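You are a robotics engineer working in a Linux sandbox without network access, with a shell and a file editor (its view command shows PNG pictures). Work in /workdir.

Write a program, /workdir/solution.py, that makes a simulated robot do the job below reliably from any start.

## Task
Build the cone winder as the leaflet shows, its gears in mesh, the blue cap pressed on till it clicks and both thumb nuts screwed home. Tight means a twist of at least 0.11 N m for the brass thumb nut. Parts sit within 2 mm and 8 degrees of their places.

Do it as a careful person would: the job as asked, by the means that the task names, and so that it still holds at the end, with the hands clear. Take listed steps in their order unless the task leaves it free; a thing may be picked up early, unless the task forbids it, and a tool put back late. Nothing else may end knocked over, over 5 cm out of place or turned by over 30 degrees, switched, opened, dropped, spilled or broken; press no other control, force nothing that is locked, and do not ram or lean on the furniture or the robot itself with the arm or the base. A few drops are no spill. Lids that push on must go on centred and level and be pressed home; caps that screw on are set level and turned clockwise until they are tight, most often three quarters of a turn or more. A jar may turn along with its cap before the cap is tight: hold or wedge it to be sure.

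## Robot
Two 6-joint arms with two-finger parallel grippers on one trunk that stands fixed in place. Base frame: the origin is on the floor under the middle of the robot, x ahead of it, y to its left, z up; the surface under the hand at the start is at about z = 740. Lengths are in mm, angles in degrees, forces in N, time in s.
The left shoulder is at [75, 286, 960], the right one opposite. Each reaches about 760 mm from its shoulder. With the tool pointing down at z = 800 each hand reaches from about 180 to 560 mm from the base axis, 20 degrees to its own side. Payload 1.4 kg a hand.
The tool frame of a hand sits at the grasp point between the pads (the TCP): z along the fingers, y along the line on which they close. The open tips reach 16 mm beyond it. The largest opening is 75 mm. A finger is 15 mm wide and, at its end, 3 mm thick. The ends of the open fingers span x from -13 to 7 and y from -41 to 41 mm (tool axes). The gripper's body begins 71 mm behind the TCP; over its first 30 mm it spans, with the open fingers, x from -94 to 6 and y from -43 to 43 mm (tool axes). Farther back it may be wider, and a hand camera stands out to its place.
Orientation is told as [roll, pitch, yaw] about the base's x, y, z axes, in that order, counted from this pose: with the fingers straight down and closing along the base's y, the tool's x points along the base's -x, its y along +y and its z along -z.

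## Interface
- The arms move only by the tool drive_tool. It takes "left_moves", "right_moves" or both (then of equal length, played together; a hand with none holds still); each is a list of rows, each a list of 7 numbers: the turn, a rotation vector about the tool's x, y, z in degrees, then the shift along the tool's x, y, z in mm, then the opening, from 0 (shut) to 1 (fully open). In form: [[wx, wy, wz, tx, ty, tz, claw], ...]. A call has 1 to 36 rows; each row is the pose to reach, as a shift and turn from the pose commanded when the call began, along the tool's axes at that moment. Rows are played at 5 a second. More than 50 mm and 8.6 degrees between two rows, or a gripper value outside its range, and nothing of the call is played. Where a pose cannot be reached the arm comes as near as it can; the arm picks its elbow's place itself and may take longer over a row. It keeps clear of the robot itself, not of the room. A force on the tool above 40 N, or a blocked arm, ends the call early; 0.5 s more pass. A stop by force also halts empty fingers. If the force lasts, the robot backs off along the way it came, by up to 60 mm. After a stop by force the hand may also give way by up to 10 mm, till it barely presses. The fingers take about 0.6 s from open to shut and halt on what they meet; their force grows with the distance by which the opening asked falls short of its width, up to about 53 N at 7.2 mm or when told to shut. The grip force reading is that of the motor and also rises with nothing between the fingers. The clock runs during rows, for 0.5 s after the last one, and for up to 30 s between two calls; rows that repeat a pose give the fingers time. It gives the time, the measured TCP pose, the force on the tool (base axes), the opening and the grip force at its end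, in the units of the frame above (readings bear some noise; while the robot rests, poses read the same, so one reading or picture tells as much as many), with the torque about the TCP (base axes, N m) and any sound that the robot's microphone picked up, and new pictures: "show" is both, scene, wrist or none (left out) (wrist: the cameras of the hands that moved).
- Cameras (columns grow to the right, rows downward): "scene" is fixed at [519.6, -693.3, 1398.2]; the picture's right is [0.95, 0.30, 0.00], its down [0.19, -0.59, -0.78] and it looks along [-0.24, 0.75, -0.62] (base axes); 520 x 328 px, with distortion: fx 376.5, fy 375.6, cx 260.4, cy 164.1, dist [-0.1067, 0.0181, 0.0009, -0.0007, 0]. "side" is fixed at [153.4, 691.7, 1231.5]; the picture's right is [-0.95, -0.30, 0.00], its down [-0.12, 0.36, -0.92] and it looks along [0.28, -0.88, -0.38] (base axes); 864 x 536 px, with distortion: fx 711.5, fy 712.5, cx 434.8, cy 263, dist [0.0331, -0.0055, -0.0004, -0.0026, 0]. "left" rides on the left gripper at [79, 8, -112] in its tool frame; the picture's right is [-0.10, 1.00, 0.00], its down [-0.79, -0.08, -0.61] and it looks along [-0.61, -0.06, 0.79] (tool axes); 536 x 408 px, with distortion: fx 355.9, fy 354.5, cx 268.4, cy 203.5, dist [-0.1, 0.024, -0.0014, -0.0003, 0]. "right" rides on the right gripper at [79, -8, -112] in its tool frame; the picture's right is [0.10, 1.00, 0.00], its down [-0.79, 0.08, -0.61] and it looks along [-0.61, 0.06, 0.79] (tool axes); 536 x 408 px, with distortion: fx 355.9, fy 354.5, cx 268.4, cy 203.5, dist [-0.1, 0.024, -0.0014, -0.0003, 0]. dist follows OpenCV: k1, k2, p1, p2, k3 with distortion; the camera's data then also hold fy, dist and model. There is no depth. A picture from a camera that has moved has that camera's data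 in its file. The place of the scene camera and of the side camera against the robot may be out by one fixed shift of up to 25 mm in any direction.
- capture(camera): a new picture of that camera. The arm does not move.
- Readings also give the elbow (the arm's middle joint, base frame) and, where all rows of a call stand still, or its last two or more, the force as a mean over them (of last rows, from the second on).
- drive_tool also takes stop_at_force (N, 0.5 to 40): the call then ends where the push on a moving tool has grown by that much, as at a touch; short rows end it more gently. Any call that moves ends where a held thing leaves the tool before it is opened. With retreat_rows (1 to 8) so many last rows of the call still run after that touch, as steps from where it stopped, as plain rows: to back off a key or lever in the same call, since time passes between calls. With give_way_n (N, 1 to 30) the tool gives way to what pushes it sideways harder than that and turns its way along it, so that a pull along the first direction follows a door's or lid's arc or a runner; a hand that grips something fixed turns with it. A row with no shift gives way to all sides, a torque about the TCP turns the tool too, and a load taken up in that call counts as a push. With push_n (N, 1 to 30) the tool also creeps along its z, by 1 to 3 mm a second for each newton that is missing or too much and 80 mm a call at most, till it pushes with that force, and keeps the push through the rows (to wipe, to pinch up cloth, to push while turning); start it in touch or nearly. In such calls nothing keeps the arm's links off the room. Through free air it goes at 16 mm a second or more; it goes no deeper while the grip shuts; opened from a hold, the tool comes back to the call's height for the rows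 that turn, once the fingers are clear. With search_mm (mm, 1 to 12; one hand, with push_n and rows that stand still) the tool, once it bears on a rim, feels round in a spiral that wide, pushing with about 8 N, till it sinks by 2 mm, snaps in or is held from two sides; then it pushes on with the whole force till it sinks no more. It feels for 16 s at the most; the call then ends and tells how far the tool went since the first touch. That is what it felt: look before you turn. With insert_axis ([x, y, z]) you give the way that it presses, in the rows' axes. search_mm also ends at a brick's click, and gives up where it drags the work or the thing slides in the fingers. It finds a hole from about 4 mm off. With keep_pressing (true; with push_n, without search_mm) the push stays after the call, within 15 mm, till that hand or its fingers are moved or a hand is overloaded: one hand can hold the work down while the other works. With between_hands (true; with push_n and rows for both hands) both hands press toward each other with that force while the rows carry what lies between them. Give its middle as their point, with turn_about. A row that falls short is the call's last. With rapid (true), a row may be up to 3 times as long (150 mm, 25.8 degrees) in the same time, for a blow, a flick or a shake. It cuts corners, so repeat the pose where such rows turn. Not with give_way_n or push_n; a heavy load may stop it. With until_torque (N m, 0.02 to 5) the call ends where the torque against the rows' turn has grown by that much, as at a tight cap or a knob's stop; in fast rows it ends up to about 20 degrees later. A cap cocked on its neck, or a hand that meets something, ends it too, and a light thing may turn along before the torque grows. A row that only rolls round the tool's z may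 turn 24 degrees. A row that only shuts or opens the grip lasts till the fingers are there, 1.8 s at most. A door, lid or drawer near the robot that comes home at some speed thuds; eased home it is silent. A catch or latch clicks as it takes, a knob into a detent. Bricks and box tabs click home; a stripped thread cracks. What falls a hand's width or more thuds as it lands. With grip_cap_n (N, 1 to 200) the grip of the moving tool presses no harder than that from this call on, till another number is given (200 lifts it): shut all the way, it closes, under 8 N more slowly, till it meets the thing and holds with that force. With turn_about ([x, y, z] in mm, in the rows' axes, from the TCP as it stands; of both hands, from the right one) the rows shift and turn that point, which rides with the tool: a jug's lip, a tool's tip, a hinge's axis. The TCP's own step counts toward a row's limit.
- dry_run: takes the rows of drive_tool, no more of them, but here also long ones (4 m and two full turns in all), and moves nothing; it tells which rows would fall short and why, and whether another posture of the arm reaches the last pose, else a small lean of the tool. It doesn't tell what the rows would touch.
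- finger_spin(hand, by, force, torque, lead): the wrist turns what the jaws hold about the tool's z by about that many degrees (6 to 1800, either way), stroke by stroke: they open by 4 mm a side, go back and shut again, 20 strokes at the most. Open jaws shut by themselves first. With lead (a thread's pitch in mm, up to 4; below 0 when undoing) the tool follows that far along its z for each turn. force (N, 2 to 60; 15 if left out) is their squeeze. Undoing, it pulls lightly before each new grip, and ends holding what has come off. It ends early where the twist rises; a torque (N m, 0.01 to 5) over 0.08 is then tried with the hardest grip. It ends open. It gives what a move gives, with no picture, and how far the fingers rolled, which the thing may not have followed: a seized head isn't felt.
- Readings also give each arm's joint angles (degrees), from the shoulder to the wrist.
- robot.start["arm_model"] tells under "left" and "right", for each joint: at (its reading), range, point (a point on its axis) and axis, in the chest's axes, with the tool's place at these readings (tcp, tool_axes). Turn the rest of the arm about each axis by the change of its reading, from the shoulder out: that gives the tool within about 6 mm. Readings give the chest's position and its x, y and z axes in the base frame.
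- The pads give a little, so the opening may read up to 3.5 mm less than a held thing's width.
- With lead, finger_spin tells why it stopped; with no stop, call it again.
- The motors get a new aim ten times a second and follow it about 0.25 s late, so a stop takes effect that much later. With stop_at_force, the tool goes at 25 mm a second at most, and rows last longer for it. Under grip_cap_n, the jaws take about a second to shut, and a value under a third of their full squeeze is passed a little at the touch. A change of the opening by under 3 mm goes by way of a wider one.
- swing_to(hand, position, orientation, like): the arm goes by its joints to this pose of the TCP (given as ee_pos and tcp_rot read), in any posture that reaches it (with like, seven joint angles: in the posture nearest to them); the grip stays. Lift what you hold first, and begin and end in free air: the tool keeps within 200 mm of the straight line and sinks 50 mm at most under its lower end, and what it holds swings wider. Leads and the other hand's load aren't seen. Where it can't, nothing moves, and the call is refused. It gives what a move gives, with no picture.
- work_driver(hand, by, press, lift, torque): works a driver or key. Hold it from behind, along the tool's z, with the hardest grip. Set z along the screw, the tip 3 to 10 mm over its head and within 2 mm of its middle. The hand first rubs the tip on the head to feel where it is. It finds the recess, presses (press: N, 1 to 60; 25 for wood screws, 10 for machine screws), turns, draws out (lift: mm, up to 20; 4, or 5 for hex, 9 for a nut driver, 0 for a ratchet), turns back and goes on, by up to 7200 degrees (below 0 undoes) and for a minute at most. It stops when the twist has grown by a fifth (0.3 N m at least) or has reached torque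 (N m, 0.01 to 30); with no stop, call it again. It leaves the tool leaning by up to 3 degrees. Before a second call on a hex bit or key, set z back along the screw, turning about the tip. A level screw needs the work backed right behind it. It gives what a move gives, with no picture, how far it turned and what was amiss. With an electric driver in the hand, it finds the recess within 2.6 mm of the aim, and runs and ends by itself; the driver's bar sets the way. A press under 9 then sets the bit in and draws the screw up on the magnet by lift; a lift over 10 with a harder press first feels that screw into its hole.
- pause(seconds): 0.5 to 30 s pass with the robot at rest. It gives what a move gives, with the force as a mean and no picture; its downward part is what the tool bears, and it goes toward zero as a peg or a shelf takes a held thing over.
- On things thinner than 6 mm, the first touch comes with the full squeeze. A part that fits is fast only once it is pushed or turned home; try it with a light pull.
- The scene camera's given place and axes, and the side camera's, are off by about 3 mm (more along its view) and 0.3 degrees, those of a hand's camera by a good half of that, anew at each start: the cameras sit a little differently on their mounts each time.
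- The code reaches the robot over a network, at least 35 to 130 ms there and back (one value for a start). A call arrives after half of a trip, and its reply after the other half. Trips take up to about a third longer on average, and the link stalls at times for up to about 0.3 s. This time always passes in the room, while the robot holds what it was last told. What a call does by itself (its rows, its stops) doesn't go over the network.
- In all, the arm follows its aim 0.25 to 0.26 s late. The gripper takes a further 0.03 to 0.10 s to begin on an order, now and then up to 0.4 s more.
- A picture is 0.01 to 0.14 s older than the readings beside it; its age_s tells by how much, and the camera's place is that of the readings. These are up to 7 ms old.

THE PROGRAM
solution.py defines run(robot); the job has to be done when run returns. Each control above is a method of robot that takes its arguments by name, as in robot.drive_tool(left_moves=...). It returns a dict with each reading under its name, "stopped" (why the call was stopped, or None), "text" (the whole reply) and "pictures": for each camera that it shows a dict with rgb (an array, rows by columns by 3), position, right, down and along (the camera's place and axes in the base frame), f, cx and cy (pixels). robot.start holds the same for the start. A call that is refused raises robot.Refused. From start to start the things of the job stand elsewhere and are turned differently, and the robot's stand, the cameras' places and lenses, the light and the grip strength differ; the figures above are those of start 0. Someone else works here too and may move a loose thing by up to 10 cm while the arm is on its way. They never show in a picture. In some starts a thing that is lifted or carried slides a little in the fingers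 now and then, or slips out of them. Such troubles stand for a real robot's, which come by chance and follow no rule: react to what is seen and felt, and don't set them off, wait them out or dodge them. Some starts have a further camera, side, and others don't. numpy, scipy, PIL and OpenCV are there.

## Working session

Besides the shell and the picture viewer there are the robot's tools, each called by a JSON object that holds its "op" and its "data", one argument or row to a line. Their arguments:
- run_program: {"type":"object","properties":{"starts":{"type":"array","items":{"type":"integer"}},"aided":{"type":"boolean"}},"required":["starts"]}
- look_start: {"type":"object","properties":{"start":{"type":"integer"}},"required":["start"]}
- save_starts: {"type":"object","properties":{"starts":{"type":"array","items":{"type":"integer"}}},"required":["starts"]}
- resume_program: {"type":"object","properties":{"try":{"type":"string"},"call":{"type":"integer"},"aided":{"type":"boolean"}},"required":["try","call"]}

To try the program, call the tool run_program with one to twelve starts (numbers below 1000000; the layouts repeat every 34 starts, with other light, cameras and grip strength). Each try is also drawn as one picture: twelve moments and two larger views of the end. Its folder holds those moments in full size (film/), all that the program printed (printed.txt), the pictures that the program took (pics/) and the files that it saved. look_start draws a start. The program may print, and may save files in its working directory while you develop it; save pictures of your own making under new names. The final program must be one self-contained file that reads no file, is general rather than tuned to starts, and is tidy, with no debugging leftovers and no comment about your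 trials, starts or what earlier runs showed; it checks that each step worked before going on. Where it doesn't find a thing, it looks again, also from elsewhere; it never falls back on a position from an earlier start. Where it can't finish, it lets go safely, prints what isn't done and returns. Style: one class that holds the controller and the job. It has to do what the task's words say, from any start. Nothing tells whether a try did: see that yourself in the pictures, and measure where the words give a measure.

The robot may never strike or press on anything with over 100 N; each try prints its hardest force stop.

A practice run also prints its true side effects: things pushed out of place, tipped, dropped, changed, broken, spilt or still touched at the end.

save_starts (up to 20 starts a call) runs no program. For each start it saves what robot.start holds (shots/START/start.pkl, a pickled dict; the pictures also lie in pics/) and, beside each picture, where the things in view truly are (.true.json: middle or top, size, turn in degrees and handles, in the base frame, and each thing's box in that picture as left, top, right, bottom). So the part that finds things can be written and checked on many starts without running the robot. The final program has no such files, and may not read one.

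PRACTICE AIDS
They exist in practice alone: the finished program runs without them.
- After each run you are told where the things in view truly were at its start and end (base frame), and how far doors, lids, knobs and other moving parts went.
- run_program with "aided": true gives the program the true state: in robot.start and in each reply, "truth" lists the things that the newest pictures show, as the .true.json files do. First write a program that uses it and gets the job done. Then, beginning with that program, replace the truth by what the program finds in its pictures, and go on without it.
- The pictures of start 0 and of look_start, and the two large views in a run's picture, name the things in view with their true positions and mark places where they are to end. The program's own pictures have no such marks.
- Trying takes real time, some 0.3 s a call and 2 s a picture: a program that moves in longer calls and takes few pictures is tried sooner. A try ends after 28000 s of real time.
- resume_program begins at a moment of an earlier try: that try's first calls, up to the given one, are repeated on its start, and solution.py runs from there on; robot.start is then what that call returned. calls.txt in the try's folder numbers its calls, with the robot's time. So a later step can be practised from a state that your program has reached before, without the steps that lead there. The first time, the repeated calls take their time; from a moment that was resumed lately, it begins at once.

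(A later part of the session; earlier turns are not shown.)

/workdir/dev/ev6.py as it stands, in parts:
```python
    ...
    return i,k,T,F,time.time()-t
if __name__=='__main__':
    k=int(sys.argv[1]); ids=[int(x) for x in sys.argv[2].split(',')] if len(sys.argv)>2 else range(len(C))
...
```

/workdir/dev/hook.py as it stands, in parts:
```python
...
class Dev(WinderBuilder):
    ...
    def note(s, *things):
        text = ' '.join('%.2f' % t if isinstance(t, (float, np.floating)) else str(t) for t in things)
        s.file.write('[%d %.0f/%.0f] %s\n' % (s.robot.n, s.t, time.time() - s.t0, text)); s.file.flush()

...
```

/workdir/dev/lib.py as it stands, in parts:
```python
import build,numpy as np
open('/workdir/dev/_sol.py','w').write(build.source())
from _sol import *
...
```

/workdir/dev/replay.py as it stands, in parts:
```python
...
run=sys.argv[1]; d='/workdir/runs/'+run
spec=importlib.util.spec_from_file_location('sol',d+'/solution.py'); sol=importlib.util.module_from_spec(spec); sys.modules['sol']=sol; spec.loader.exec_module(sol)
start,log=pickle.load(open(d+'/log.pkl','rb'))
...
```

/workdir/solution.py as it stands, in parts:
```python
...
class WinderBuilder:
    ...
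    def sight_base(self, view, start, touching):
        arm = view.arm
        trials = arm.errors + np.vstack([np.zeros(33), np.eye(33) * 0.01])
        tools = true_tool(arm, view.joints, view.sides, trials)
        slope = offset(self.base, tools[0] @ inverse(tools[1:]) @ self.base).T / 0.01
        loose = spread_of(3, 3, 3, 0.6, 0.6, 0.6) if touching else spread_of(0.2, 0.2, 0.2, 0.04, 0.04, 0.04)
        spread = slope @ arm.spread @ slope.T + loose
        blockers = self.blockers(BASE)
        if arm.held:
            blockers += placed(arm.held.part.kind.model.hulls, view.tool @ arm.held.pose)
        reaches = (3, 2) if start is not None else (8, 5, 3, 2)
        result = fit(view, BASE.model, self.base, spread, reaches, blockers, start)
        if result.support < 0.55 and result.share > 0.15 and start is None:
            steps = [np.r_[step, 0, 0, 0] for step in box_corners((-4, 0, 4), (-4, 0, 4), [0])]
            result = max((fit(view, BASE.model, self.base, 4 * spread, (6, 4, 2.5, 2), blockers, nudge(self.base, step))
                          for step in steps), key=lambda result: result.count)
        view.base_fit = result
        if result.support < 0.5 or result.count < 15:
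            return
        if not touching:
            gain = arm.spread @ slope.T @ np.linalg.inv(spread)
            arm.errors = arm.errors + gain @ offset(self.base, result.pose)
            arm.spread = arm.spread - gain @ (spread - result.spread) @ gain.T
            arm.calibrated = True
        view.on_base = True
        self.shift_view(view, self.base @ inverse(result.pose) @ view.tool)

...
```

```bash
cd /workdir/dev && sed -n 431,842p src/e_job.py; cat x16.py x17.py brief.py
```

```text
        if best.support <= 0.35:
            part.pose, part.lost_at = None, seat.pose[:2, 3]

    def see_square(self, gear):
        """Measure how the square of a seated gear is turned."""
        part = self.part(gear)
        view, blockers = self.overlook(carry(part.pose, [0, 0, 35]), 170), self.blockers(part)
        best = best_fit(view, gear.model, [part.pose @ upright(yaw=yaw) for yaw in gear.yaws],
                        spread_of(0.7, 0.7, 1, 0.3, 0.3, 3), blockers=blockers)
        part.pose = upright(part.pose[:3, 3], yaw_of(turn_square(view, gear, best.pose, blockers)))
        self.note("square", best.support, yaw_of(part.pose), self.true_of(gear))
        return yaw_of(part.pose)

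    def find(self, part, seat):
        """Look for a part that isn't where it was: on its shaft, and then all over the table."""
        self.see_seated(self.overlook(seat.pose[:3, 3], 200), part, seat)
        for parts in ([part], [other for other in self.parts if not other.seated]):
            if part.pose is None:
                self.survey(parts)
        if part.pose is None:
            raise Trouble(f"the {part.kind.name} wasn't found")
        if part.lost_at is not None and np.linalg.norm(part.pose[:2, 3] - part.lost_at) > 15:
            part.tried = []

    # ------------------------------------------------------------ taking a part

    def reach_for(self, part, seat):
        """Bring an open hand over a loose part, in a way that suits its seat. Returns the plan."""
        kind = part.kind
        for _ in range(4):
            plan = self.plan(part, seat)
            self.note("plan", kind.name, plan.arm.side, plan.tilt, plan.first, plan.last, plan.cost)
            if plan.cost > 100:
                raise Trouble(f"no hand can take the {kind.name} to its place")
            over = raised(grip_pose(kind, part.pose, plan.first, plan.tilt), kind.height - kind.grip.floor + 25)
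            opening = min(kind.grip.width + 14, WIDEST)
            self.travel(plan.arm, self.vantage(plan.arm, over, part.pose[:3, 3], opening), opening)
            view = self.look(plan.arm)
            before, part.pose = part.pose, self.locate(view, part)
            if part.pose is None:
                part.lost_at = before[:2, 3]
                part.tried.append(plan)
                break
            twist = wrap(yaw_of(part.pose) - yaw_of(before), seat.period) if seat.period else 0.0
            moved = max(np.linalg.norm(offset(before, part.pose)[:2]), self.see_neighbours(view, part))
            if abs(twist) < 11 and moved < 8:
                plan.first += twist if kind.grip.yaws else 0.0
                part.tried.append(plan)
                return plan
        raise Trouble(f"the {kind.name} isn't where it was")

    def pick(self, part, seat):
        """Take a loose part and lift it a little. Returns the plan."""
        plan, kind = self.reach_for(part, seat), part.kind
        arm, target = plan.arm, grip_pose(kind, part.pose, plan.first, plan.tilt)
        self.travel(arm, raised(target, kind.height - kind.grip.floor + 8))
        self.glide(arm, raised(target, 2), step=8)
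        self.settle(arm, target, 1.5)
        view = self.look(arm)
        found = best_fit(view, kind.model, [frame(step) @ part.pose for step in 2.5 * np.c_[[(0, 0), *circle(4)], np.zeros(5)]],
                         spread_of(2, 2, 0.7, 0.2, 0.2, 2) + depth_spread(view, part.pose, 1.5), (6, 4, 2.5, 2),
                         self.blockers(part))
        self.note("at grip", found.support, offset(view.tool, grip_pose(kind, found.pose, plan.first, plan.tilt)))
        if found.support < 0.25:
            raise Trouble(f"the {kind.name} isn't between the fingers")
        part.pose = found.pose
        self.grasp(arm, 0)
        held = inverse(view.tool) @ part.pose
        arm.held = Record(part=part, pose=frame((0, -carry(held, [*kind.grip.at, kind.grip.floor + 6])[1], 0)) @ held,
                          support=found.support, sag=arm.sag)
        self.settle(arm, raised(true_tool(arm), 20), 4)
        slid = self.see_held(self.look(arm))
        if slid is None or slid > 4:
            raise Trouble(f"the {kind.name} slid in the fingers")
        return plan

    # ------------------------------------------------------------ setting a part

    @staticmethod
    def load(arm):
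        """The pose of the part that an arm holds."""
        return true_tool(arm) @ arm.held.pose

    @staticmethod
    def tool_at(arm, pose, height=None):
        """The tool's pose that holds its part at a pose, or over it at a height above the table."""
        return raised(pose, 0 if height is None else TABLE + height - pose[2, 3]) @ inverse(arm.held.pose)

    def bring(self, plan, seat):
        """Carry the held part over its seat. Returns the pose there that suits the hand best."""
        arm, goal = plan.arm, seat.pose
        twist = wrap(plan.last - heading_of(self.tool_at(arm, goal)))
        goal = goal @ upright(yaw=twist - wrap(twist, seat.period) if seat.period else twist)
        over = self.tool_at(arm, goal, seat.top + 14)
        vantage = self.vantage(arm, over, [goal[0, 3] + 25, goal[1, 3], TABLE + PLATE], arm.gap)
        if np.linalg.norm(offset(over, vantage)[:3]) > 35:
            self.travel(arm, vantage)
            self.see_held(self.look(arm))
        self.travel(arm, over)
        if self.see_held(self.look(arm)) is None and self.see_held(self.look(arm)) is None:
            raise Trouble(f"the {arm.held.part.kind.name} can't be made out in the fingers")
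        return goal

    def lower(self, arm, goal, height, step=6.0, **options):
        """Move the held part along the upright through a pose to a height. Returns the height that it reached."""
        start = self.load(arm)[2, 3] - TABLE
        levels = np.linspace(start, height, int(abs(height - start) / step) + 2)
        self.trace(arm, [self.tool_at(arm, goal, level) for level in (*levels[1:-1], (levels[-2] + 2 * height) / 3, height)],
                   touching=True, **options)
        self.note("  lowered to", height, offset(raised(goal, TABLE + height - goal[2, 3]), self.load(arm)), self.reply[arm.side + "_force"], arm.gap)
        return self.load(arm)[2, 3] - TABLE

    def push(self, arm, goal, height, step=6.0):
        """Lower the held part to a height, and aim deeper while friction holds it up. Returns the height that it reached."""
        for deeper in (1, 7, 14):
            reached = self.lower(arm, goal, height - deeper, step)
            if reached < height + 1.5:
                break
        return reached

    def find_hole(self, arm, goal, top, catch=2.2, depth=7.0, twists=(0,)):
        """Feel for a tip with the held part's hole. After each miss, slide across where the tip is then most likely.

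        Returns the goal with the twist at which the part went on.
        """
        spots = table_grid((0, 0), (6, 6), 0.5) * [1, 1, 0]
        near = np.exp(-np.square(spots[:, None] - spots).sum(2) / (catch ** 2 + 2))
        odds = np.outer([0.25 if twist else 1 for twist in twists], (1 + np.square(spots).sum(1) / 8) ** -2.5)
        outward = turn([0, 0, heading_of(true_tool(arm))])[:, 0]
        skid = np.clip((-tilt_of(true_tool(arm)) - 15) / 4, 0, 7)
        for attempt in range(10 + 2 * len(twists)):
            row, column = np.unravel_index(np.argmax(odds @ near), odds.shape)
            drag, twisted = (7 - skid) * (attempt > 0), goal @ upright(yaw=twists[row])
            aimed = frame(spots[column] - outward * (0.2 * skid + 0.35 * drag)) @ twisted
            self.settle(arm, self.tool_at(arm, aimed, top + 4), 1.5)
            self.trace(arm, [self.tool_at(arm, aimed, top + height) for height in (1, -1.5, -2.5)], touching=True)
            first = offset(goal, self.load(arm))[:2]
            self.trace(arm, [self.tool_at(arm, frame(outward * drag * share) @ aimed, top - reach)
                             for share, reach in zip(np.linspace(0, 1, 6), (5, 7, 8, 9, 9, 9))], touching=True)
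            last, sunk = offset(goal, self.load(arm))[:2], TABLE + top - self.load(arm)[2, 3]
            self.note("  hole", attempt, twists[row], first, last, sunk)
            if 1 < sunk < depth / 2:
                self.trace(arm, [self.tool_at(arm, frame((*(last + 2.5 * step), 0)) @ twisted, top - 12)
                                 for step in (*circle(8), np.zeros(2))], touching=True)
                last, sunk = offset(goal, self.load(arm))[:2], TABLE + top - self.load(arm)[2, 3]
                self.note("  rubbed", last, sunk)
            if sunk > depth / 2 and np.linalg.norm(last) < 6:
                return twisted
            if sunk < -8:
                break
            way = np.linspace(first, last, 8)
            odds[row] *= 1 - 0.85 * np.exp(-np.square(np.square(spots[:, None, :2] - way).sum(2).min(1) / catch ** 2))
            self.lower(arm, aimed, top + 8)
            if attempt % 2:
                self.see_held(self.look(arm))
        raise Trouble(f"the {arm.held.part.kind.name} didn't find its place")

    def let_go(self, arm, pose):
        """Open the fingers round a part that is to rest at a pose, and rise clear of it."""
        held, kind = arm.held, arm.held.part.kind
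        arm.held, held.part.pose = None, pose
        self.grasp(arm, kind.grip.width + 9)
        arm.sag = held.sag
        self.glide(arm, raised(true_tool(arm), kind.height - kind.grip.floor + 12))

    def set_down(self, arm):
        """Put the held part on the nearest free spot of the table."""
        now = self.load(arm)
        spots = np.r_[[[*now[:2, 3], TABLE]], table_grid(self.base[:2, 3] - (90, 0), (125, 200), 25)]
        goals = np.array([upright(spot, yaw_of(now)) for spot in spots])
        tools = goals @ inverse(arm.held.pose)
        cost = (np.linalg.norm(spots[:, :2] - now[:2, 3], axis=1) / 30 + strain(arm, tools)
                + np.interp(self.clearance(tools, arm.gap + 12, arm.held), (0, 8, 20), (200, 3, 0)))
        goal = goals[np.argmin(cost)]
        self.note("set down", goal[:2, 3], cost.min())
        if now[2, 3] > TABLE + 25 or np.argmin(cost):
            self.travel(arm, self.tool_at(arm, goal, 25))
        self.lower(arm, goal, -4)
        self.let_go(arm, goal)

    def seat(self, shaft, height, yaw=0.0, period=0, drop=0.0):
        """A place on a shaft. period is the turn after which a part fits again, drop how far above it may be let go."""
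        return Record(pose=self.base @ upright((*shaft.at, height), yaw), period=period, top=shaft.top, drop=drop)

    def part(self, kind):
        return next(part for part in self.parts if part.kind is kind)

    def free_hands(self):
        """After a mishap, set down what is held and rise clear of the work."""
        for arm in self.arms:
            if arm.held:
                self.set_down(arm)
            elif not arm.parked:
                self.grasp(arm, min(max(arm.opening, arm.gap + 9, 25), WIDEST))
                self.glide(arm, self.reachable_over(arm, true_tool(arm), true_tool(arm)[2, 3] + 40))

    def persist(self, action, tries):
        """Do something, and begin again with free hands after a mishap."""
        for attempt in range(tries):
            try:
                if attempt:
                    self.free_hands()
                return action()
            except Trouble as trouble:
                self.note("TROUBLE", trouble)
                last = trouble
        raise last

    def mount(self, part, seat, setter):
        """Take a part to its seat, set it there, and look that it sits."""
        def attempt():
            if part.pose is None:
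                self.find(part, seat)
            if not part.seated:
                plan = self.pick(part, seat)
                self.let_go(plan.arm, setter(plan.arm, self.bring(plan, seat), seat))
                self.travel(plan.arm, self.vantage(plan.arm, true_tool(plan.arm), seat.pose[:3, 3], plan.arm.gap))
                self.see_seated(self.look(plan.arm), part, seat)
            if not part.seated:
                raise Trouble(f"the {part.kind.name} doesn't sit on its seat")

        self.persist(attempt, 8)

    # ------------------------------------------------------------ ways to set a part; each returns where it is to rest

    def slide_on(self, arm, goal, seat):
        """Lower a part along its shaft as far as the palm allows, in a grip so light that it can right itself."""
        self.find_hole(arm, goal, seat.top)
        heights = goal[2, 3] - TABLE + np.arange(0, seat.drop + 1, 2.0)
        body = hand_points(0)[1]
        room = [distance_over(BASE.model, carry(inverse(self.base) @ self.tool_at(arm, goal, height), body)).min()
                for height in heights]
        if self.push(arm, goal, seat.top - 16) > seat.top - 10:
            raise Trouble(f"the {arm.held.part.kind.name} didn't go onto its shaft")
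        self.grasp(arm, 0, 10)
        self.lower(arm, goal, next(iter(heights[np.array(room) > 6]), heights[-1]), 8)
        return goal

    def mesh(self, arm, goal, seat):
        """Lower a gear with its teeth between those of the gear that is there."""
        kind = arm.held.part.kind
        other = self.part(SMALL_GEAR if kind is BRASS_GEAR else BRASS_GEAR)
        count, other_count = kind.model.solids[0].count, other.kind.model.solids[0].count
        toward = np.degrees(np.arctan2(*(other.pose - goal)[1::-1, 3]))
        meshing = toward - (180 - (toward + 180 - yaw_of(other.pose)) * other_count) / count
        twist = wrap(meshing - yaw_of(goal), 360 / count)
        self.find_hole(arm, goal @ upright(yaw=twist), seat.top)
        self.grasp(arm, 0, 20)
        for share in (0, 1 / 3, -1 / 3, 1 / 6, -1 / 6, 1 / 2, 0, 1 / 4, -1 / 4):
            aimed = goal @ upright(yaw=twist + share * 360 / count)
            self.lower(arm, aimed, GEAR_SEAT + 13)
            if self.push(arm, aimed, GEAR_SEAT + 2, 3) < GEAR_SEAT + 5:
                goal = goal if kind is LARGE_GEAR else aimed
                self.lower(arm, goal, GEAR_SEAT - 1)
                return goal
        raise Trouble(f"the {kind.name} didn't mesh")

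    def set_on_square(self, arm, goal, seat):
        """Lower a part with a square hole onto a gear's square."""
        crank = arm.held.part.kind is CRANK
        top = GEAR_SEAT + (LARGE_GEAR if crank else SMALL_GEAR).height
        self.settle(arm, self.tool_at(arm, goal, seat.top + 5), 2.0)
        self.lower(arm, goal, top + 6)
        self.see_held(self.look(arm))
        goal = self.find_hole(arm, goal, top, 1.5, twists=(0, 5, -5))
        if self.push(arm, goal, SQUARE_SEAT) > SQUARE_SEAT + 5:
            raise Trouble(f"the {arm.held.part.kind.name} didn't go onto its square")
        if crank:
            goal = upright(goal[:3, 3], yaw_of(self.base) - 90)
            self.lower(arm, goal, SQUARE_SEAT)
        return goal

    def press_on(self, arm, goal, seat):
        """Push the cap down its shaft, harder and harder till it clicks."""
        self.find_hole(arm, goal, seat.top, depth=5)
        for depth in (12, 20, 28, 36, 46):
            reached = self.lower(arm, goal, CAP_SEAT - depth)
            if "snap" in self.reply["text"]:
                self.lower(arm, goal, reached - 2, 20)
                return goal
        raise Trouble("the blue cap didn't click")

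    def set_on_tip(self, arm, goal, seat):
        """Set a nut on the plain tip of a shaft."""
        self.find_hole(arm, goal, seat.top, depth=4)
        self.lower(arm, goal, goal[2, 3] - TABLE)
        return goal

    def set_on_tab(self, arm, goal, seat):
        goal = self.find_hole(arm, goal, seat.top, 1.5, twists=(0, 5, -5))
        if self.push(arm, goal, PLATE - 1) > PLATE + 6:
            raise Trouble("the yarn guide didn't go onto its tab")
        self.lower(arm, goal, PLATE)
        return goal

    # ------------------------------------------------------------ screwing a nut home

    def turning_room(self, part):
        """The arm and tilt with which a hand turns farthest round a nut, and the headings between which it does."""
        options = []
        for arm in self.arms:
            costs = np.maximum(self.awkwardness(arm, part, part.pose, 20, 10),
                               self.awkwardness(arm, part, raised(part.pose, -7), 0, 10))
            for tilt, cost in zip(TILTS, costs):
                options += [(min(HEADINGS[last] - HEADINGS[first], 138) / 10 - cost[first:last + 1].max() - tilt / 20,
                             arm, tilt, HEADINGS[last], HEADINGS[first])
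                            for first in range(len(HEADINGS)) for last in range(first + 6, min(first + 24, len(HEADINGS)))]
        return max(options, key=lambda option: option[0])[1:]

    def swing(self, arm, part, tilt, heading, sink=0.0, **options):
        """Turn the hand round an upright part to a heading. Returns whether the torque that was asked for ended it."""
        start = heading_of(true_tool(arm))
        shares = np.linspace(0, 1, int(abs(heading - start) / 7.7) + 2)[1:]
        return self.trace(arm, [grip_pose(part.kind, raised(part.pose, -sink * share), start + (heading - start) * share, tilt)
                                for share in shares], **options)

    def clear_heading(self, arm, part, tilt, headings):
        """The first of the headings from which the camera of a hand round a part sees the most of it."""
        eyes = np.array([grip_pose(part.kind, part.pose, heading, tilt) @ arm.mount for heading in headings])[:, :3, 3]
        rim = carry(part.pose, np.c_[0.7 * part.kind.grip.width * circle(8), np.full(8, part.kind.height)])
        return headings[np.argmin(sum(hidden(eyes, point, self.blockers(part)) for point in rim))]

    def screw_home(self, part, home):
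        """Turn a nut stroke by stroke, and watch it sink, till it has stood firm at its home height more than once."""
        arm, tilt, first, last = self.turning_room(part)
        watch = self.clear_heading(arm, part, tilt, np.arange(first, last - 1, -6))
        self.note("turning", arm.side, tilt, first, last, watch)
        opening, lead, firm, heights = NUT.grip.width + 10, PITCH * (first - last) / 360, 0, []
        self.travel(arm, raised(grip_pose(NUT, part.pose, watch, tilt), 25), opening)
        self.settle(arm, grip_pose(NUT, part.pose, watch, tilt), 2.0)
        while True:
            found = fit(self.look(arm), NUT.model, part.pose, spread_of(0.5, 0.5, 1.5, 0.3, 0.3, 1), (4, 3, 2), self.blockers(part))
            height = found.pose[2, 3] - home if found.support > 0.3 else max(part.pose[2, 3] - home - lead, 0)
            part.pose = raised(part.pose, home + height - part.pose[2, 3])
            heights.append(height)
            self.note("  nut", found.support, offset(raised(part.pose, -height), found.pose)[:3], self.true_of(NUT))
            if firm >= (2 if height < 0.4 else 4):
                break
            if len(heights) > 10 and heights[-11] - height < 0.6:
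                raise Trouble("a thumb nut doesn't go down its thread")
            if watch != first:
                self.swing(arm, part, tilt, first)
            self.grasp(arm, 0, 30 if height < 2 else 18)
            stopped = self.swing(arm, part, tilt, last, lead + 3 * (height > 6.5), touching=True,
                                 **({"until_torque": 0.22} if height < 2 else {}))
            firm = firm + 1 if stopped else 0
            self.grasp(arm, opening)
            self.swing(arm, part, tilt, watch)
        self.glide(arm, raised(true_tool(arm), 25))

    # ------------------------------------------------------------ the steps of the leaflet

    def note(self, *things):
        pass

    def begin(self):
        for arm in self.arms:
            self.calibrate_camera(arm, self.robot.start["pictures"][arm.side])
        self.survey(self.parts)

    def mount_on_square(self, kind, gear, shaft, yaw):
        """Mount a part on a gear's square, turned as near to a yaw as the square allows."""
        yaw += wrap(self.persist(lambda: self.see_square(gear), 3) - yaw, 90)
        self.mount(self.part(kind), self.seat(shaft, SQUARE_SEAT, yaw, kind.period), self.set_on_square)

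    def mount_nut(self, shaft):
        seat = self.seat(shaft, shaft.top - 4.1)
        part = min((part for part in self.parts if part.kind is NUT and not part.seated),
                   key=lambda part: np.inf if part.pose is None else self.plan(part, seat).cost)
        self.mount(part, seat, self.set_on_tip)
        self.persist(lambda: self.screw_home(part, TABLE + shaft.top - 11.4), 3)

    def steps(self):
        def simply(kind, setter, *seat, **details):
            return lambda: self.mount(self.part(kind), self.seat(*seat, **details), setter)

        return {"small gear": simply(SMALL_GEAR, self.slide_on, SPINDLE, GEAR_SEAT, drop=36),
                "brass gear": simply(BRASS_GEAR, self.mesh, MIDDLE_SHAFT, GEAR_SEAT, period=20),
                "large gear": simply(LARGE_GEAR, self.mesh, LEFT_SHAFT, GEAR_SEAT, period=90),
                "crank": lambda: self.mount_on_square(CRANK, LARGE_GEAR, LEFT_SHAFT, -90),
                "blue cap": simply(CAP, self.press_on, MIDDLE_SHAFT, CAP_SEAT),
                "cone plate": lambda: self.mount_on_square(CONE_PLATE, SMALL_GEAR, SPINDLE, 0),
                "cone": simply(CONE, self.slide_on, SPINDLE, CONE_SEAT),
                "nut over the crank": lambda: self.mount_nut(LEFT_SHAFT),
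                "nut over the cone": lambda: self.mount_nut(SPINDLE),
                "yarn guide": simply(GUIDE, self.set_on_tab, TAB, PLATE, yaw=90, period=180)}

    def build(self):
        """Take the steps in their order, and leave the hands clear of the work."""
        steps = self.steps()
        try:
            self.begin()
            for name in list(steps):
                steps[name]()
                del steps[name]
        except (Trouble, self.robot.Refused) as trouble:
            print(f"Stopped, as {trouble}. Not done: {', '.join(steps)}.")
        try:
            self.persist(self.withdraw, 3)
        except (Trouble, self.robot.Refused) as trouble:
            print(f"The hands aren't back at rest, as {trouble}.")

    def withdraw(self):
        for arm in self.arms:
            if not arm.parked:
                if arm.held:
                    self.set_down(arm)
                self.park(arm)


def run(robot):
    WinderBuilder(robot).build()
def experiment(w):
    steps, begin = w.steps, w.begin
    def wrapped():
        def one(name, step):
            def go():
                w.note('STEP', name); step(); w.checkpoint(name.replace(' ', '_'))
            return go
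        return {name: one(name, step) for name, step in steps().items()}
    def begun():
        begin(); w.checkpoint('survey')
    w.steps, w.begin = wrapped, begun
    w.build()
    print('end', w.t)
def experiment(w):
    rng = np.random.default_rng(int(os.getcwd().split('start')[-1]))
    w.begin(); w.checkpoint('survey')
    seats = [(SMALL_GEAR, w.seat(SPINDLE, GEAR_SEAT, drop=36)), (BRASS_GEAR, w.seat(MIDDLE_SHAFT, GEAR_SEAT, period=20)), (LARGE_GEAR, w.seat(LEFT_SHAFT, GEAR_SEAT, period=90)),
             (CRANK, w.seat(LEFT_SHAFT, SQUARE_SEAT, -90, 360)), (CAP, w.seat(MIDDLE_SHAFT, CAP_SEAT)), (CONE_PLATE, w.seat(SPINDLE, SQUARE_SEAT, 0, 90)), (CONE, w.seat(SPINDLE, CONE_SEAT)),
             (NUT, w.seat(LEFT_SHAFT, 70.5)), (NUT, w.seat(SPINDLE, 131)), (GUIDE, w.seat(TAB, PLATE, 90, 180))]
    key = {'small gear': 'small', 'brass gear': 'brass g', 'large gear': 'large', 'crank': 'crank', 'cone plate': 'cone p', 'blue cap': 'blue', 'cone': 'winding', 'thumb nut': 'brass t', 'yarn guide': 'yarn'}
    nuts = [p for p in w.parts if p.kind is NUT]; building = True
    skip = int(os.getcwd().split('start')[-1]) % 8
    for index, ((name, step), (kind, seat)) in enumerate(zip(w.steps().items(), seats)):
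        part = nuts.pop() if kind is NUT else w.part(kind)
        fine = False
        try:
            w.note('STEP', name)
            if index < skip: step(); continue
            if part.pose is None: w.survey([part])
            if part.pose is None: continue
            plan = w.pick(part, seat)
            w.robot.drop = rng.uniform(.15, .9)
            try: w.bring(plan, seat)
            except Trouble as t: w.note('dropped', t)
            w.robot.drop = None
            w.free_hands()
            if part.lost_at is None: continue
            lost = part.lost_at
            first = w.count + 1
            w.overlook(np.r_[lost, TABLE], 260); T = list(w.truth)
            w.robot.capture(camera='scene'); T += list(w.truth)
            T = [t for t in T if t['name'].startswith(key[kind.name])]
            others = [p.pose[:2, 3] for p in w.parts if p.kind is kind and p.pose is not None]
            T = [t for t in T if all(np.linalg.norm(t['centre'][:2] - o) > 25 for o in others)]
            if not T: w.note('DROP', kind.name, 'unseen'); building = False; continue
            t = T[0]; c = np.array(t['centre'], float)
            if c[2] > 700:
                w.overlook(c, 170)
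                if t['tilt'] > 5:
                    arm = [a for a in w.arms if not a.parked][0]
                    w.travel(arm, w.viewpoint(arm, c, 150, 20)[1], 0); w.look(arm)
            w.note('DROP', kind.name, 'lost', lost, 'at', c, 'rel', c[:2] - w.base[:2, 3], 'tilt', t['tilt'], 'foot', t['foot_top_z'], 'views', first, w.count)
            fine = t['tilt'] < 3 and t['foot_top_z'][0] < 742
            if building and fine and kind not in (NUT, GUIDE): step()
            else:
                building = building and kind is NUT
                if fine: w.survey([part])
        except Trouble as t:
            w.note('FAILED', t); building = False
            try: w.free_hands()
            except Trouble: pass
    print('end', w.t)
import sys,glob,re
n=sys.argv[1] if len(sys.argv)>1 else sorted(glob.glob('/workdir/runs/[0-9]*'))[-1].split('/')[-1][:3]
for d in sorted(glob.glob('/workdir/runs/%s_*'%n)):
    try: L=open(d+'/log.txt').read().split('\n')
    except OSError: continue
    out=[]; extra=[]
    for l in L:
        m=re.match(r'\[(\d+) (\d+)/(\d+)\] (.*)',l)
        if not m:
            pass
            continue
        t=m.group(4); T=m.group(2),m.group(3)
        if t.startswith('STEP'): out.append(t[5:].replace('nut over the ','n.').replace(' gear','').replace('cone plate','plate').replace('blue ','').replace('yarn ','')+':')
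        elif t.startswith('plan'): out[-1]+=re.search(r' (left|right) ',t).group(1)[0]+t.split()[-4][:-3]+' '
        elif t.startswith('  hole'): out[-1]+='x'
        elif t.startswith('  rubbed'): out[-1]+='o'
        elif t.startswith('seated'): out[-1]+=' (%s %s)'%(re.search(r' 0(\.\d\d)',t).group(1),re.search(r'\[(.*?)\]',t).group(1).split()[2])
        elif t.startswith(('TROUBLE','FAILED','set down')) or 'ROBOT' in t and 'snap' not in t and 'torque' not in t: extra.append('    '+l[:130])
    print(d.split('/')[-1],'/'.join(T),' '.join(out)); print('\n'.join(extra[:8])) if extra else 0
```

```bash
cd /workdir/dev && cat > build.py <<'EOF'
import glob,sys,re
def source(dev=None):
    s=''.join(open(f).read() for f in sorted(glob.glob('/workdir/dev/src/*.py')))
    if dev=='final':
        s=s.replace('    def note(self, *things):\n        pass\n\n','')
        s=''.join(l for l in s.splitlines(True) if not l.strip().startswith('self.note(') and 'view.base_fit' not in l)
        assert 'note' not in s and 'true_of' not in s
        compile(s,'solution.py','exec')
    elif dev: s+='\n\n'+open('/workdir/dev/hook.py').read()+'\n\n'+open('/workdir/dev/'+dev).read()
    return s
if __name__=='__main__':
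    open('/workdir/solution.py','w').write(source(*sys.argv[1:]))
EOF
python build.py final && wc /workdir/solution.py && awk 'length>125' /workdir/solution.py | wc -l; cat lib.py; cat ev6.py; cat drops.py
```

```text
 1723 11141 91036 /workdir/solution.py
10
import build,numpy as np
open('/workdir/dev/_sol.py','w').write(build.source())
from _sol import *
from common import load,truth,save,tile,camR,pickle
from base import rpy
np.set_printoptions(precision=2,suppress=True,linewidth=170)
KINDS={'small gear wheel':SMALL_GEAR,'brass gear wheel':BRASS_GEAR,'large gear wheel':LARGE_GEAR,'crank handle':CRANK,'cone plate':CONE_PLATE,'blue cap':CAP,'winding cone':CONE,'brass thumb nut':NUT,'yarn guide':GUIDE}
def truepose(t):
    p=upright(np.r_[t['centre'][:2],t['foot_top_z'][0]],t['yaw']+(10 if t['name'][:7]=='brass g' else 0))
    return p@frame((24,0,0)) if t['name']=='crank handle' else p
def canvas(view,z=2):
    im=cv2.resize(view.smooth,None,fx=z,fy=z,interpolation=cv2.INTER_CUBIC); return np.clip(255*(np.maximum(im,0)/255.)**.75,0,255).astype(np.uint8)
def dots(im,view,model,pose,z=2,blockers=(),col=(0,255,255)):
    px=sight(view,model,pose,blockers).pixels
    for u in px: cv2.circle(im,tuple(np.int32(np.round((u+.5)*z-.5))),1 if z>2 else 0,col,-1)
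    return px
def startview(d,h):
    p=d['pictures'][h]; tool=frame(d[h+'_ee_pos'],rpy(d[h+'_tcp_rot']))
    return make_view(p,frame(p['position'],camR(p).T),placed(hand_hulls(75),tool))
from drops import *
import sys,time
from multiprocessing import Pool
C=pickle.load(open('drops.pkl','rb'))
MID={'crank':(-24.3,0,26.3)}
def centre(kind,pose): return carry(pose,MID.get(kind.name,(0,0,kind.height/2+(.4 if kind is CAP else 0))))
def job(a):
    i,k=a; c=C[i]; kind=BYNAME[c['kind']]; r=c['views'][k]; v=mkview(r); T=centre_in(c,r)
    bl=known_scene(v,[(BYNAME[n].model,p) for n,p in r['parts'] if p is not None]+[(BASE.model,r['base'])])
    b=r['base'][:2,3]; t=time.time()
    if k==0: g=[(c['lost'],(220,220),TABLE),(b,(60,105),TABLE+PLATE)]
    else:
        if T is None: return None
        g=[(T[:2],(35,35),TABLE)]+[(T[:2],(35,35),TABLE+PLATE)]*bool(np.all(np.abs(T[:2]-b)<(75,120)))
    F=search_fallen(v,kind,g,bl)
    return i,k,T,F,time.time()-t
if __name__=='__main__':
    k=int(sys.argv[1]); ids=[int(x) for x in sys.argv[2].split(',')] if len(sys.argv)>2 else range(len(C))
    R=[r for r in Pool(2).map(job,[(i,k) for i in sorted(ids,key=lambda i:C[i]['kind'])],1) if r]
    ims=[]; ok=0; S={}
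    for i,k,T,F,t in R:
        c=C[i]; kind=BYNAME[c['kind']]; v=mkview(c['views'][k])
        good=lambda f: T is not None and np.linalg.norm(centre(kind,f.pose)-T)<9 and abs(lean_of(f.pose)-c['tilt'])<13
        near=lambda f: T is not None and np.linalg.norm(centre(kind,f.pose)-T)<20
        fmt=lambda f:'[s%.2f e%.0f l%.0f d%.0f]'%(f.score,f.evidence,lean_of(f.pose),np.linalg.norm(centre(kind,f.pose)-(c['c'] if T is None else T)))
        if F and good(F[0]): ok+=1; S.setdefault(c['kind'],[]).append('%.2f/%.2f'%(F[0].score,max([f.score for f in F if not near(f)],default=0)))
        else:
            G=[(n,f) for n,f in enumerate(F) if good(f)]
            print(i,c['kind'],'t%d'%c['tilt'],'unseen' if T is None else 'vis%.1f'%visible(v,T+box_corners((-9,9),(-9,9),(-5,5))).mean(),'%.0fs'%t,'best',fmt(F[0]) if F else None,'good',(G[0][0],fmt(G[0][1])) if G else None)
            if F and T is not None:
                im=canvas(v,2); dots(im,v,kind.model,F[0].pose,2); im=crop(im,project(v,T),2,130); cv2.putText(im,str(i),(2,14),0,.5,(255,255,0),1); ims.append(im)
    for n in S: print(n,' '.join(S[n]))
    print(ok,len(R),'time',np.mean([r[4] for r in R]),max(r[4] for r in R))
    if ims: grid(ims[:18],6)
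from lib import *
import glob,re,os
import cal3
from cal3 import ORIGIN,NAME
BYNAME={k.name:k for k in KINDS.values()}
def collect(pat):
    out=[]
    for d in sorted(glob.glob('/workdir/runs/'+pat)):
        s=int(d.split('start')[1]); V={r['n']:r for r in pickle.load(open(d+'/views.pkl','rb'))}; L=pickle.load(open(d+'/log.pkl','rb'))[1]; seen=set()
        for l in open(d+'/log.txt'):
            m=re.search(r'DROP (.*) lost \[(.*?)\] at \[(.*?)\] rel .* tilt (\d+) foot \[(.*?),.*views (\d+) (\d+)',l)
            if not m or m.group(3) in seen: continue
            seen.add(m.group(3)); vs=[]
            for n in range(int(m.group(6)),int(m.group(7))+1):
                r=dict(V[n]); r['rgb']=L[r['call']][2]['pictures'][r['side']]['rgb']; vs.append(r)
            c=np.array(m.group(3).split(),float); shift=np.r_[vs[0]['base'][:2,3]-ORIGIN[s%34],0]
            out.append(dict(s=s,kind=m.group(1),lost=np.array(m.group(2).split(),float),c=c+shift,shift=shift,tilt=int(m.group(4)),foot=float(m.group(5)),views=vs))
    return out
def mkview(r):
    return Record(smooth=cv2.GaussianBlur(r['rgb'].astype(np.float32),(0,0),.7),lens=r['lens'],eye=r['eye'],blockers=r['blockers'],tones=None,ridges=None,on_base=r['on_base'],r=r)
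def centre_in(case,r):
    T=[np.array(t['centre'])+case['shift'] for t in r['truth'] if t['name']==NAME[case['kind']]]
    T=[t for t in T if np.linalg.norm(t-case['c'])<(25 if case['kind']=='thumb nut' else 150)]
    return T[0] if T else None
def crop(im,u,z,h=110):
    c=np.int32(u*z); im=cv2.copyMakeBorder(im,h,h,h,h,0); c=np.clip(c,0,[im.shape[1]-2*h,im.shape[0]-2*h])
    return np.ascontiguousarray(im[c[1]:c[1]+2*h,c[0]:c[0]+2*h][::-1,::-1])
def grid(ims,n,path='/workdir/view/t.png'):
    ims=list(ims)
    while len(ims)%n: ims.append(ims[0]*0)
    cv2.imwrite(path,np.vstack([np.hstack(ims[i:i+n]) for i in range(0,len(ims),n)])[...,::-1])
if __name__=='__main__':
    C=collect('02[89]_*'); pickle.dump(C,open('drops.pkl','wb')); print(len(C))
    ims=[]
    for i,c in sorted(enumerate(C),key=lambda x:x[1]['kind']):
        if c['tilt']<3 and c['foot']<742: continue
        v=mkview(c['views'][1]); im=crop(canvas(v,1.25),project(v,c['c']),1.25,100); cv2.putText(im,'%d t%d'%(i,c['tilt']),(2,14),0,.5,(255,255,0),1); ims.append(im)
    grid(ims,8)
```

{"op": "run_program", "data": {
  "starts": [75]
}}

```text
start 75: the program ran to its end; ended at 859 s after 483 calls; force stops 0; side effects: none; picture: runs/030_start75/film.png
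truly, at the start (base frame, mm): large gear wheel middle [495.0, 153.0, 763.0], turned -77.0 degrees; brass gear wheel middle [469.0, -256.0, 749.0], turned -97.0 degrees; small gear wheel middle [462.0, -185.0, 762.0], turned -90.0 degrees; crank handle middle [372.0, 151.0, 766.0], turned -61.0 degrees; cone plate middle [353.0, -79.0, 746.0], turned -102.0 degrees; winding cone middle [395.0, -193.0, 770.0], turned -96.0 degrees; yarn guide middle [352.0, -298.0, 787.0], turned -74.0 degrees; brass thumb nut middle [253.0, -76.0, 747.0], turned -83.0 degrees; brass thumb nut middle [326.0, 72.0, 747.0], turned -68.0 degrees; blue cap middle [275.0, 144.0, 747.0], turned -116.0 degrees; black peg middle [380.0, 265.0, 761.0], turned -90.0 degrees; black peg middle [420.0, 265.0, 761.0], turned -90.0 degrees; black peg middle [380.0, 305.0, 761.0], turned -90.0 degrees; black peg middle [460.0, 265.0, 761.0], turned -90.0 degrees; black peg middle [420.0, 305.0, 761.0], turned -90.0 degrees; black peg middle [380.0, 345.0, 761.0], turned -90.0 degrees
truly, at the end (base frame, mm): large gear wheel middle [465.0, 26.0, 779.0], turned -87.0 degrees; brass gear wheel middle [465.0, -35.0, 765.0], turned -19.0 degrees; small gear wheel middle [465.0, -72.0, 778.0], turned -102.0 degrees; crank handle middle [463.0, 51.0, 816.0], turned -86.0 degrees; cone plate middle [465.0, -72.0, 796.0], turned -102.0 degrees; winding cone middle [465.0, -72.0, 832.0], turned -96.0 degrees; yarn guide middle [423.0, -113.0, 801.0], turned -90.0 degrees; brass thumb nut middle [465.0, -72.0, 870.0], turned -156.0 degrees; brass thumb nut middle [465.0, 26.0, 810.0], turned 66.0 degrees; blue cap middle [465.0, -35.0, 782.0], turned -127.0 degrees; black peg middle [380.0, 345.0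, 761.0], turned -90.0 degrees; black peg middle [380.0, 305.0, 761.0], turned -90.0 degrees; black peg middle [420.0, 345.0, 761.0], turned -90.0 degrees; black peg middle [420.0, 305.0, 761.0], turned -90.0 degrees; black peg middle [380.0, 265.0, 761.0], turned -90.0 degrees; black peg middle [460.0, 345.0, 761.0], turned -90.0 degrees
```

```bash
cd /workdir && ls runs | tail -3 && ls runs/030_start75 && cat runs/030_start75/printed.txt; cp solution.py dev/final_v1.py
```

```text
029_start73
029_start74
030_start75
calls.txt
film
film.png
pics
printed.txt
solution.py
```

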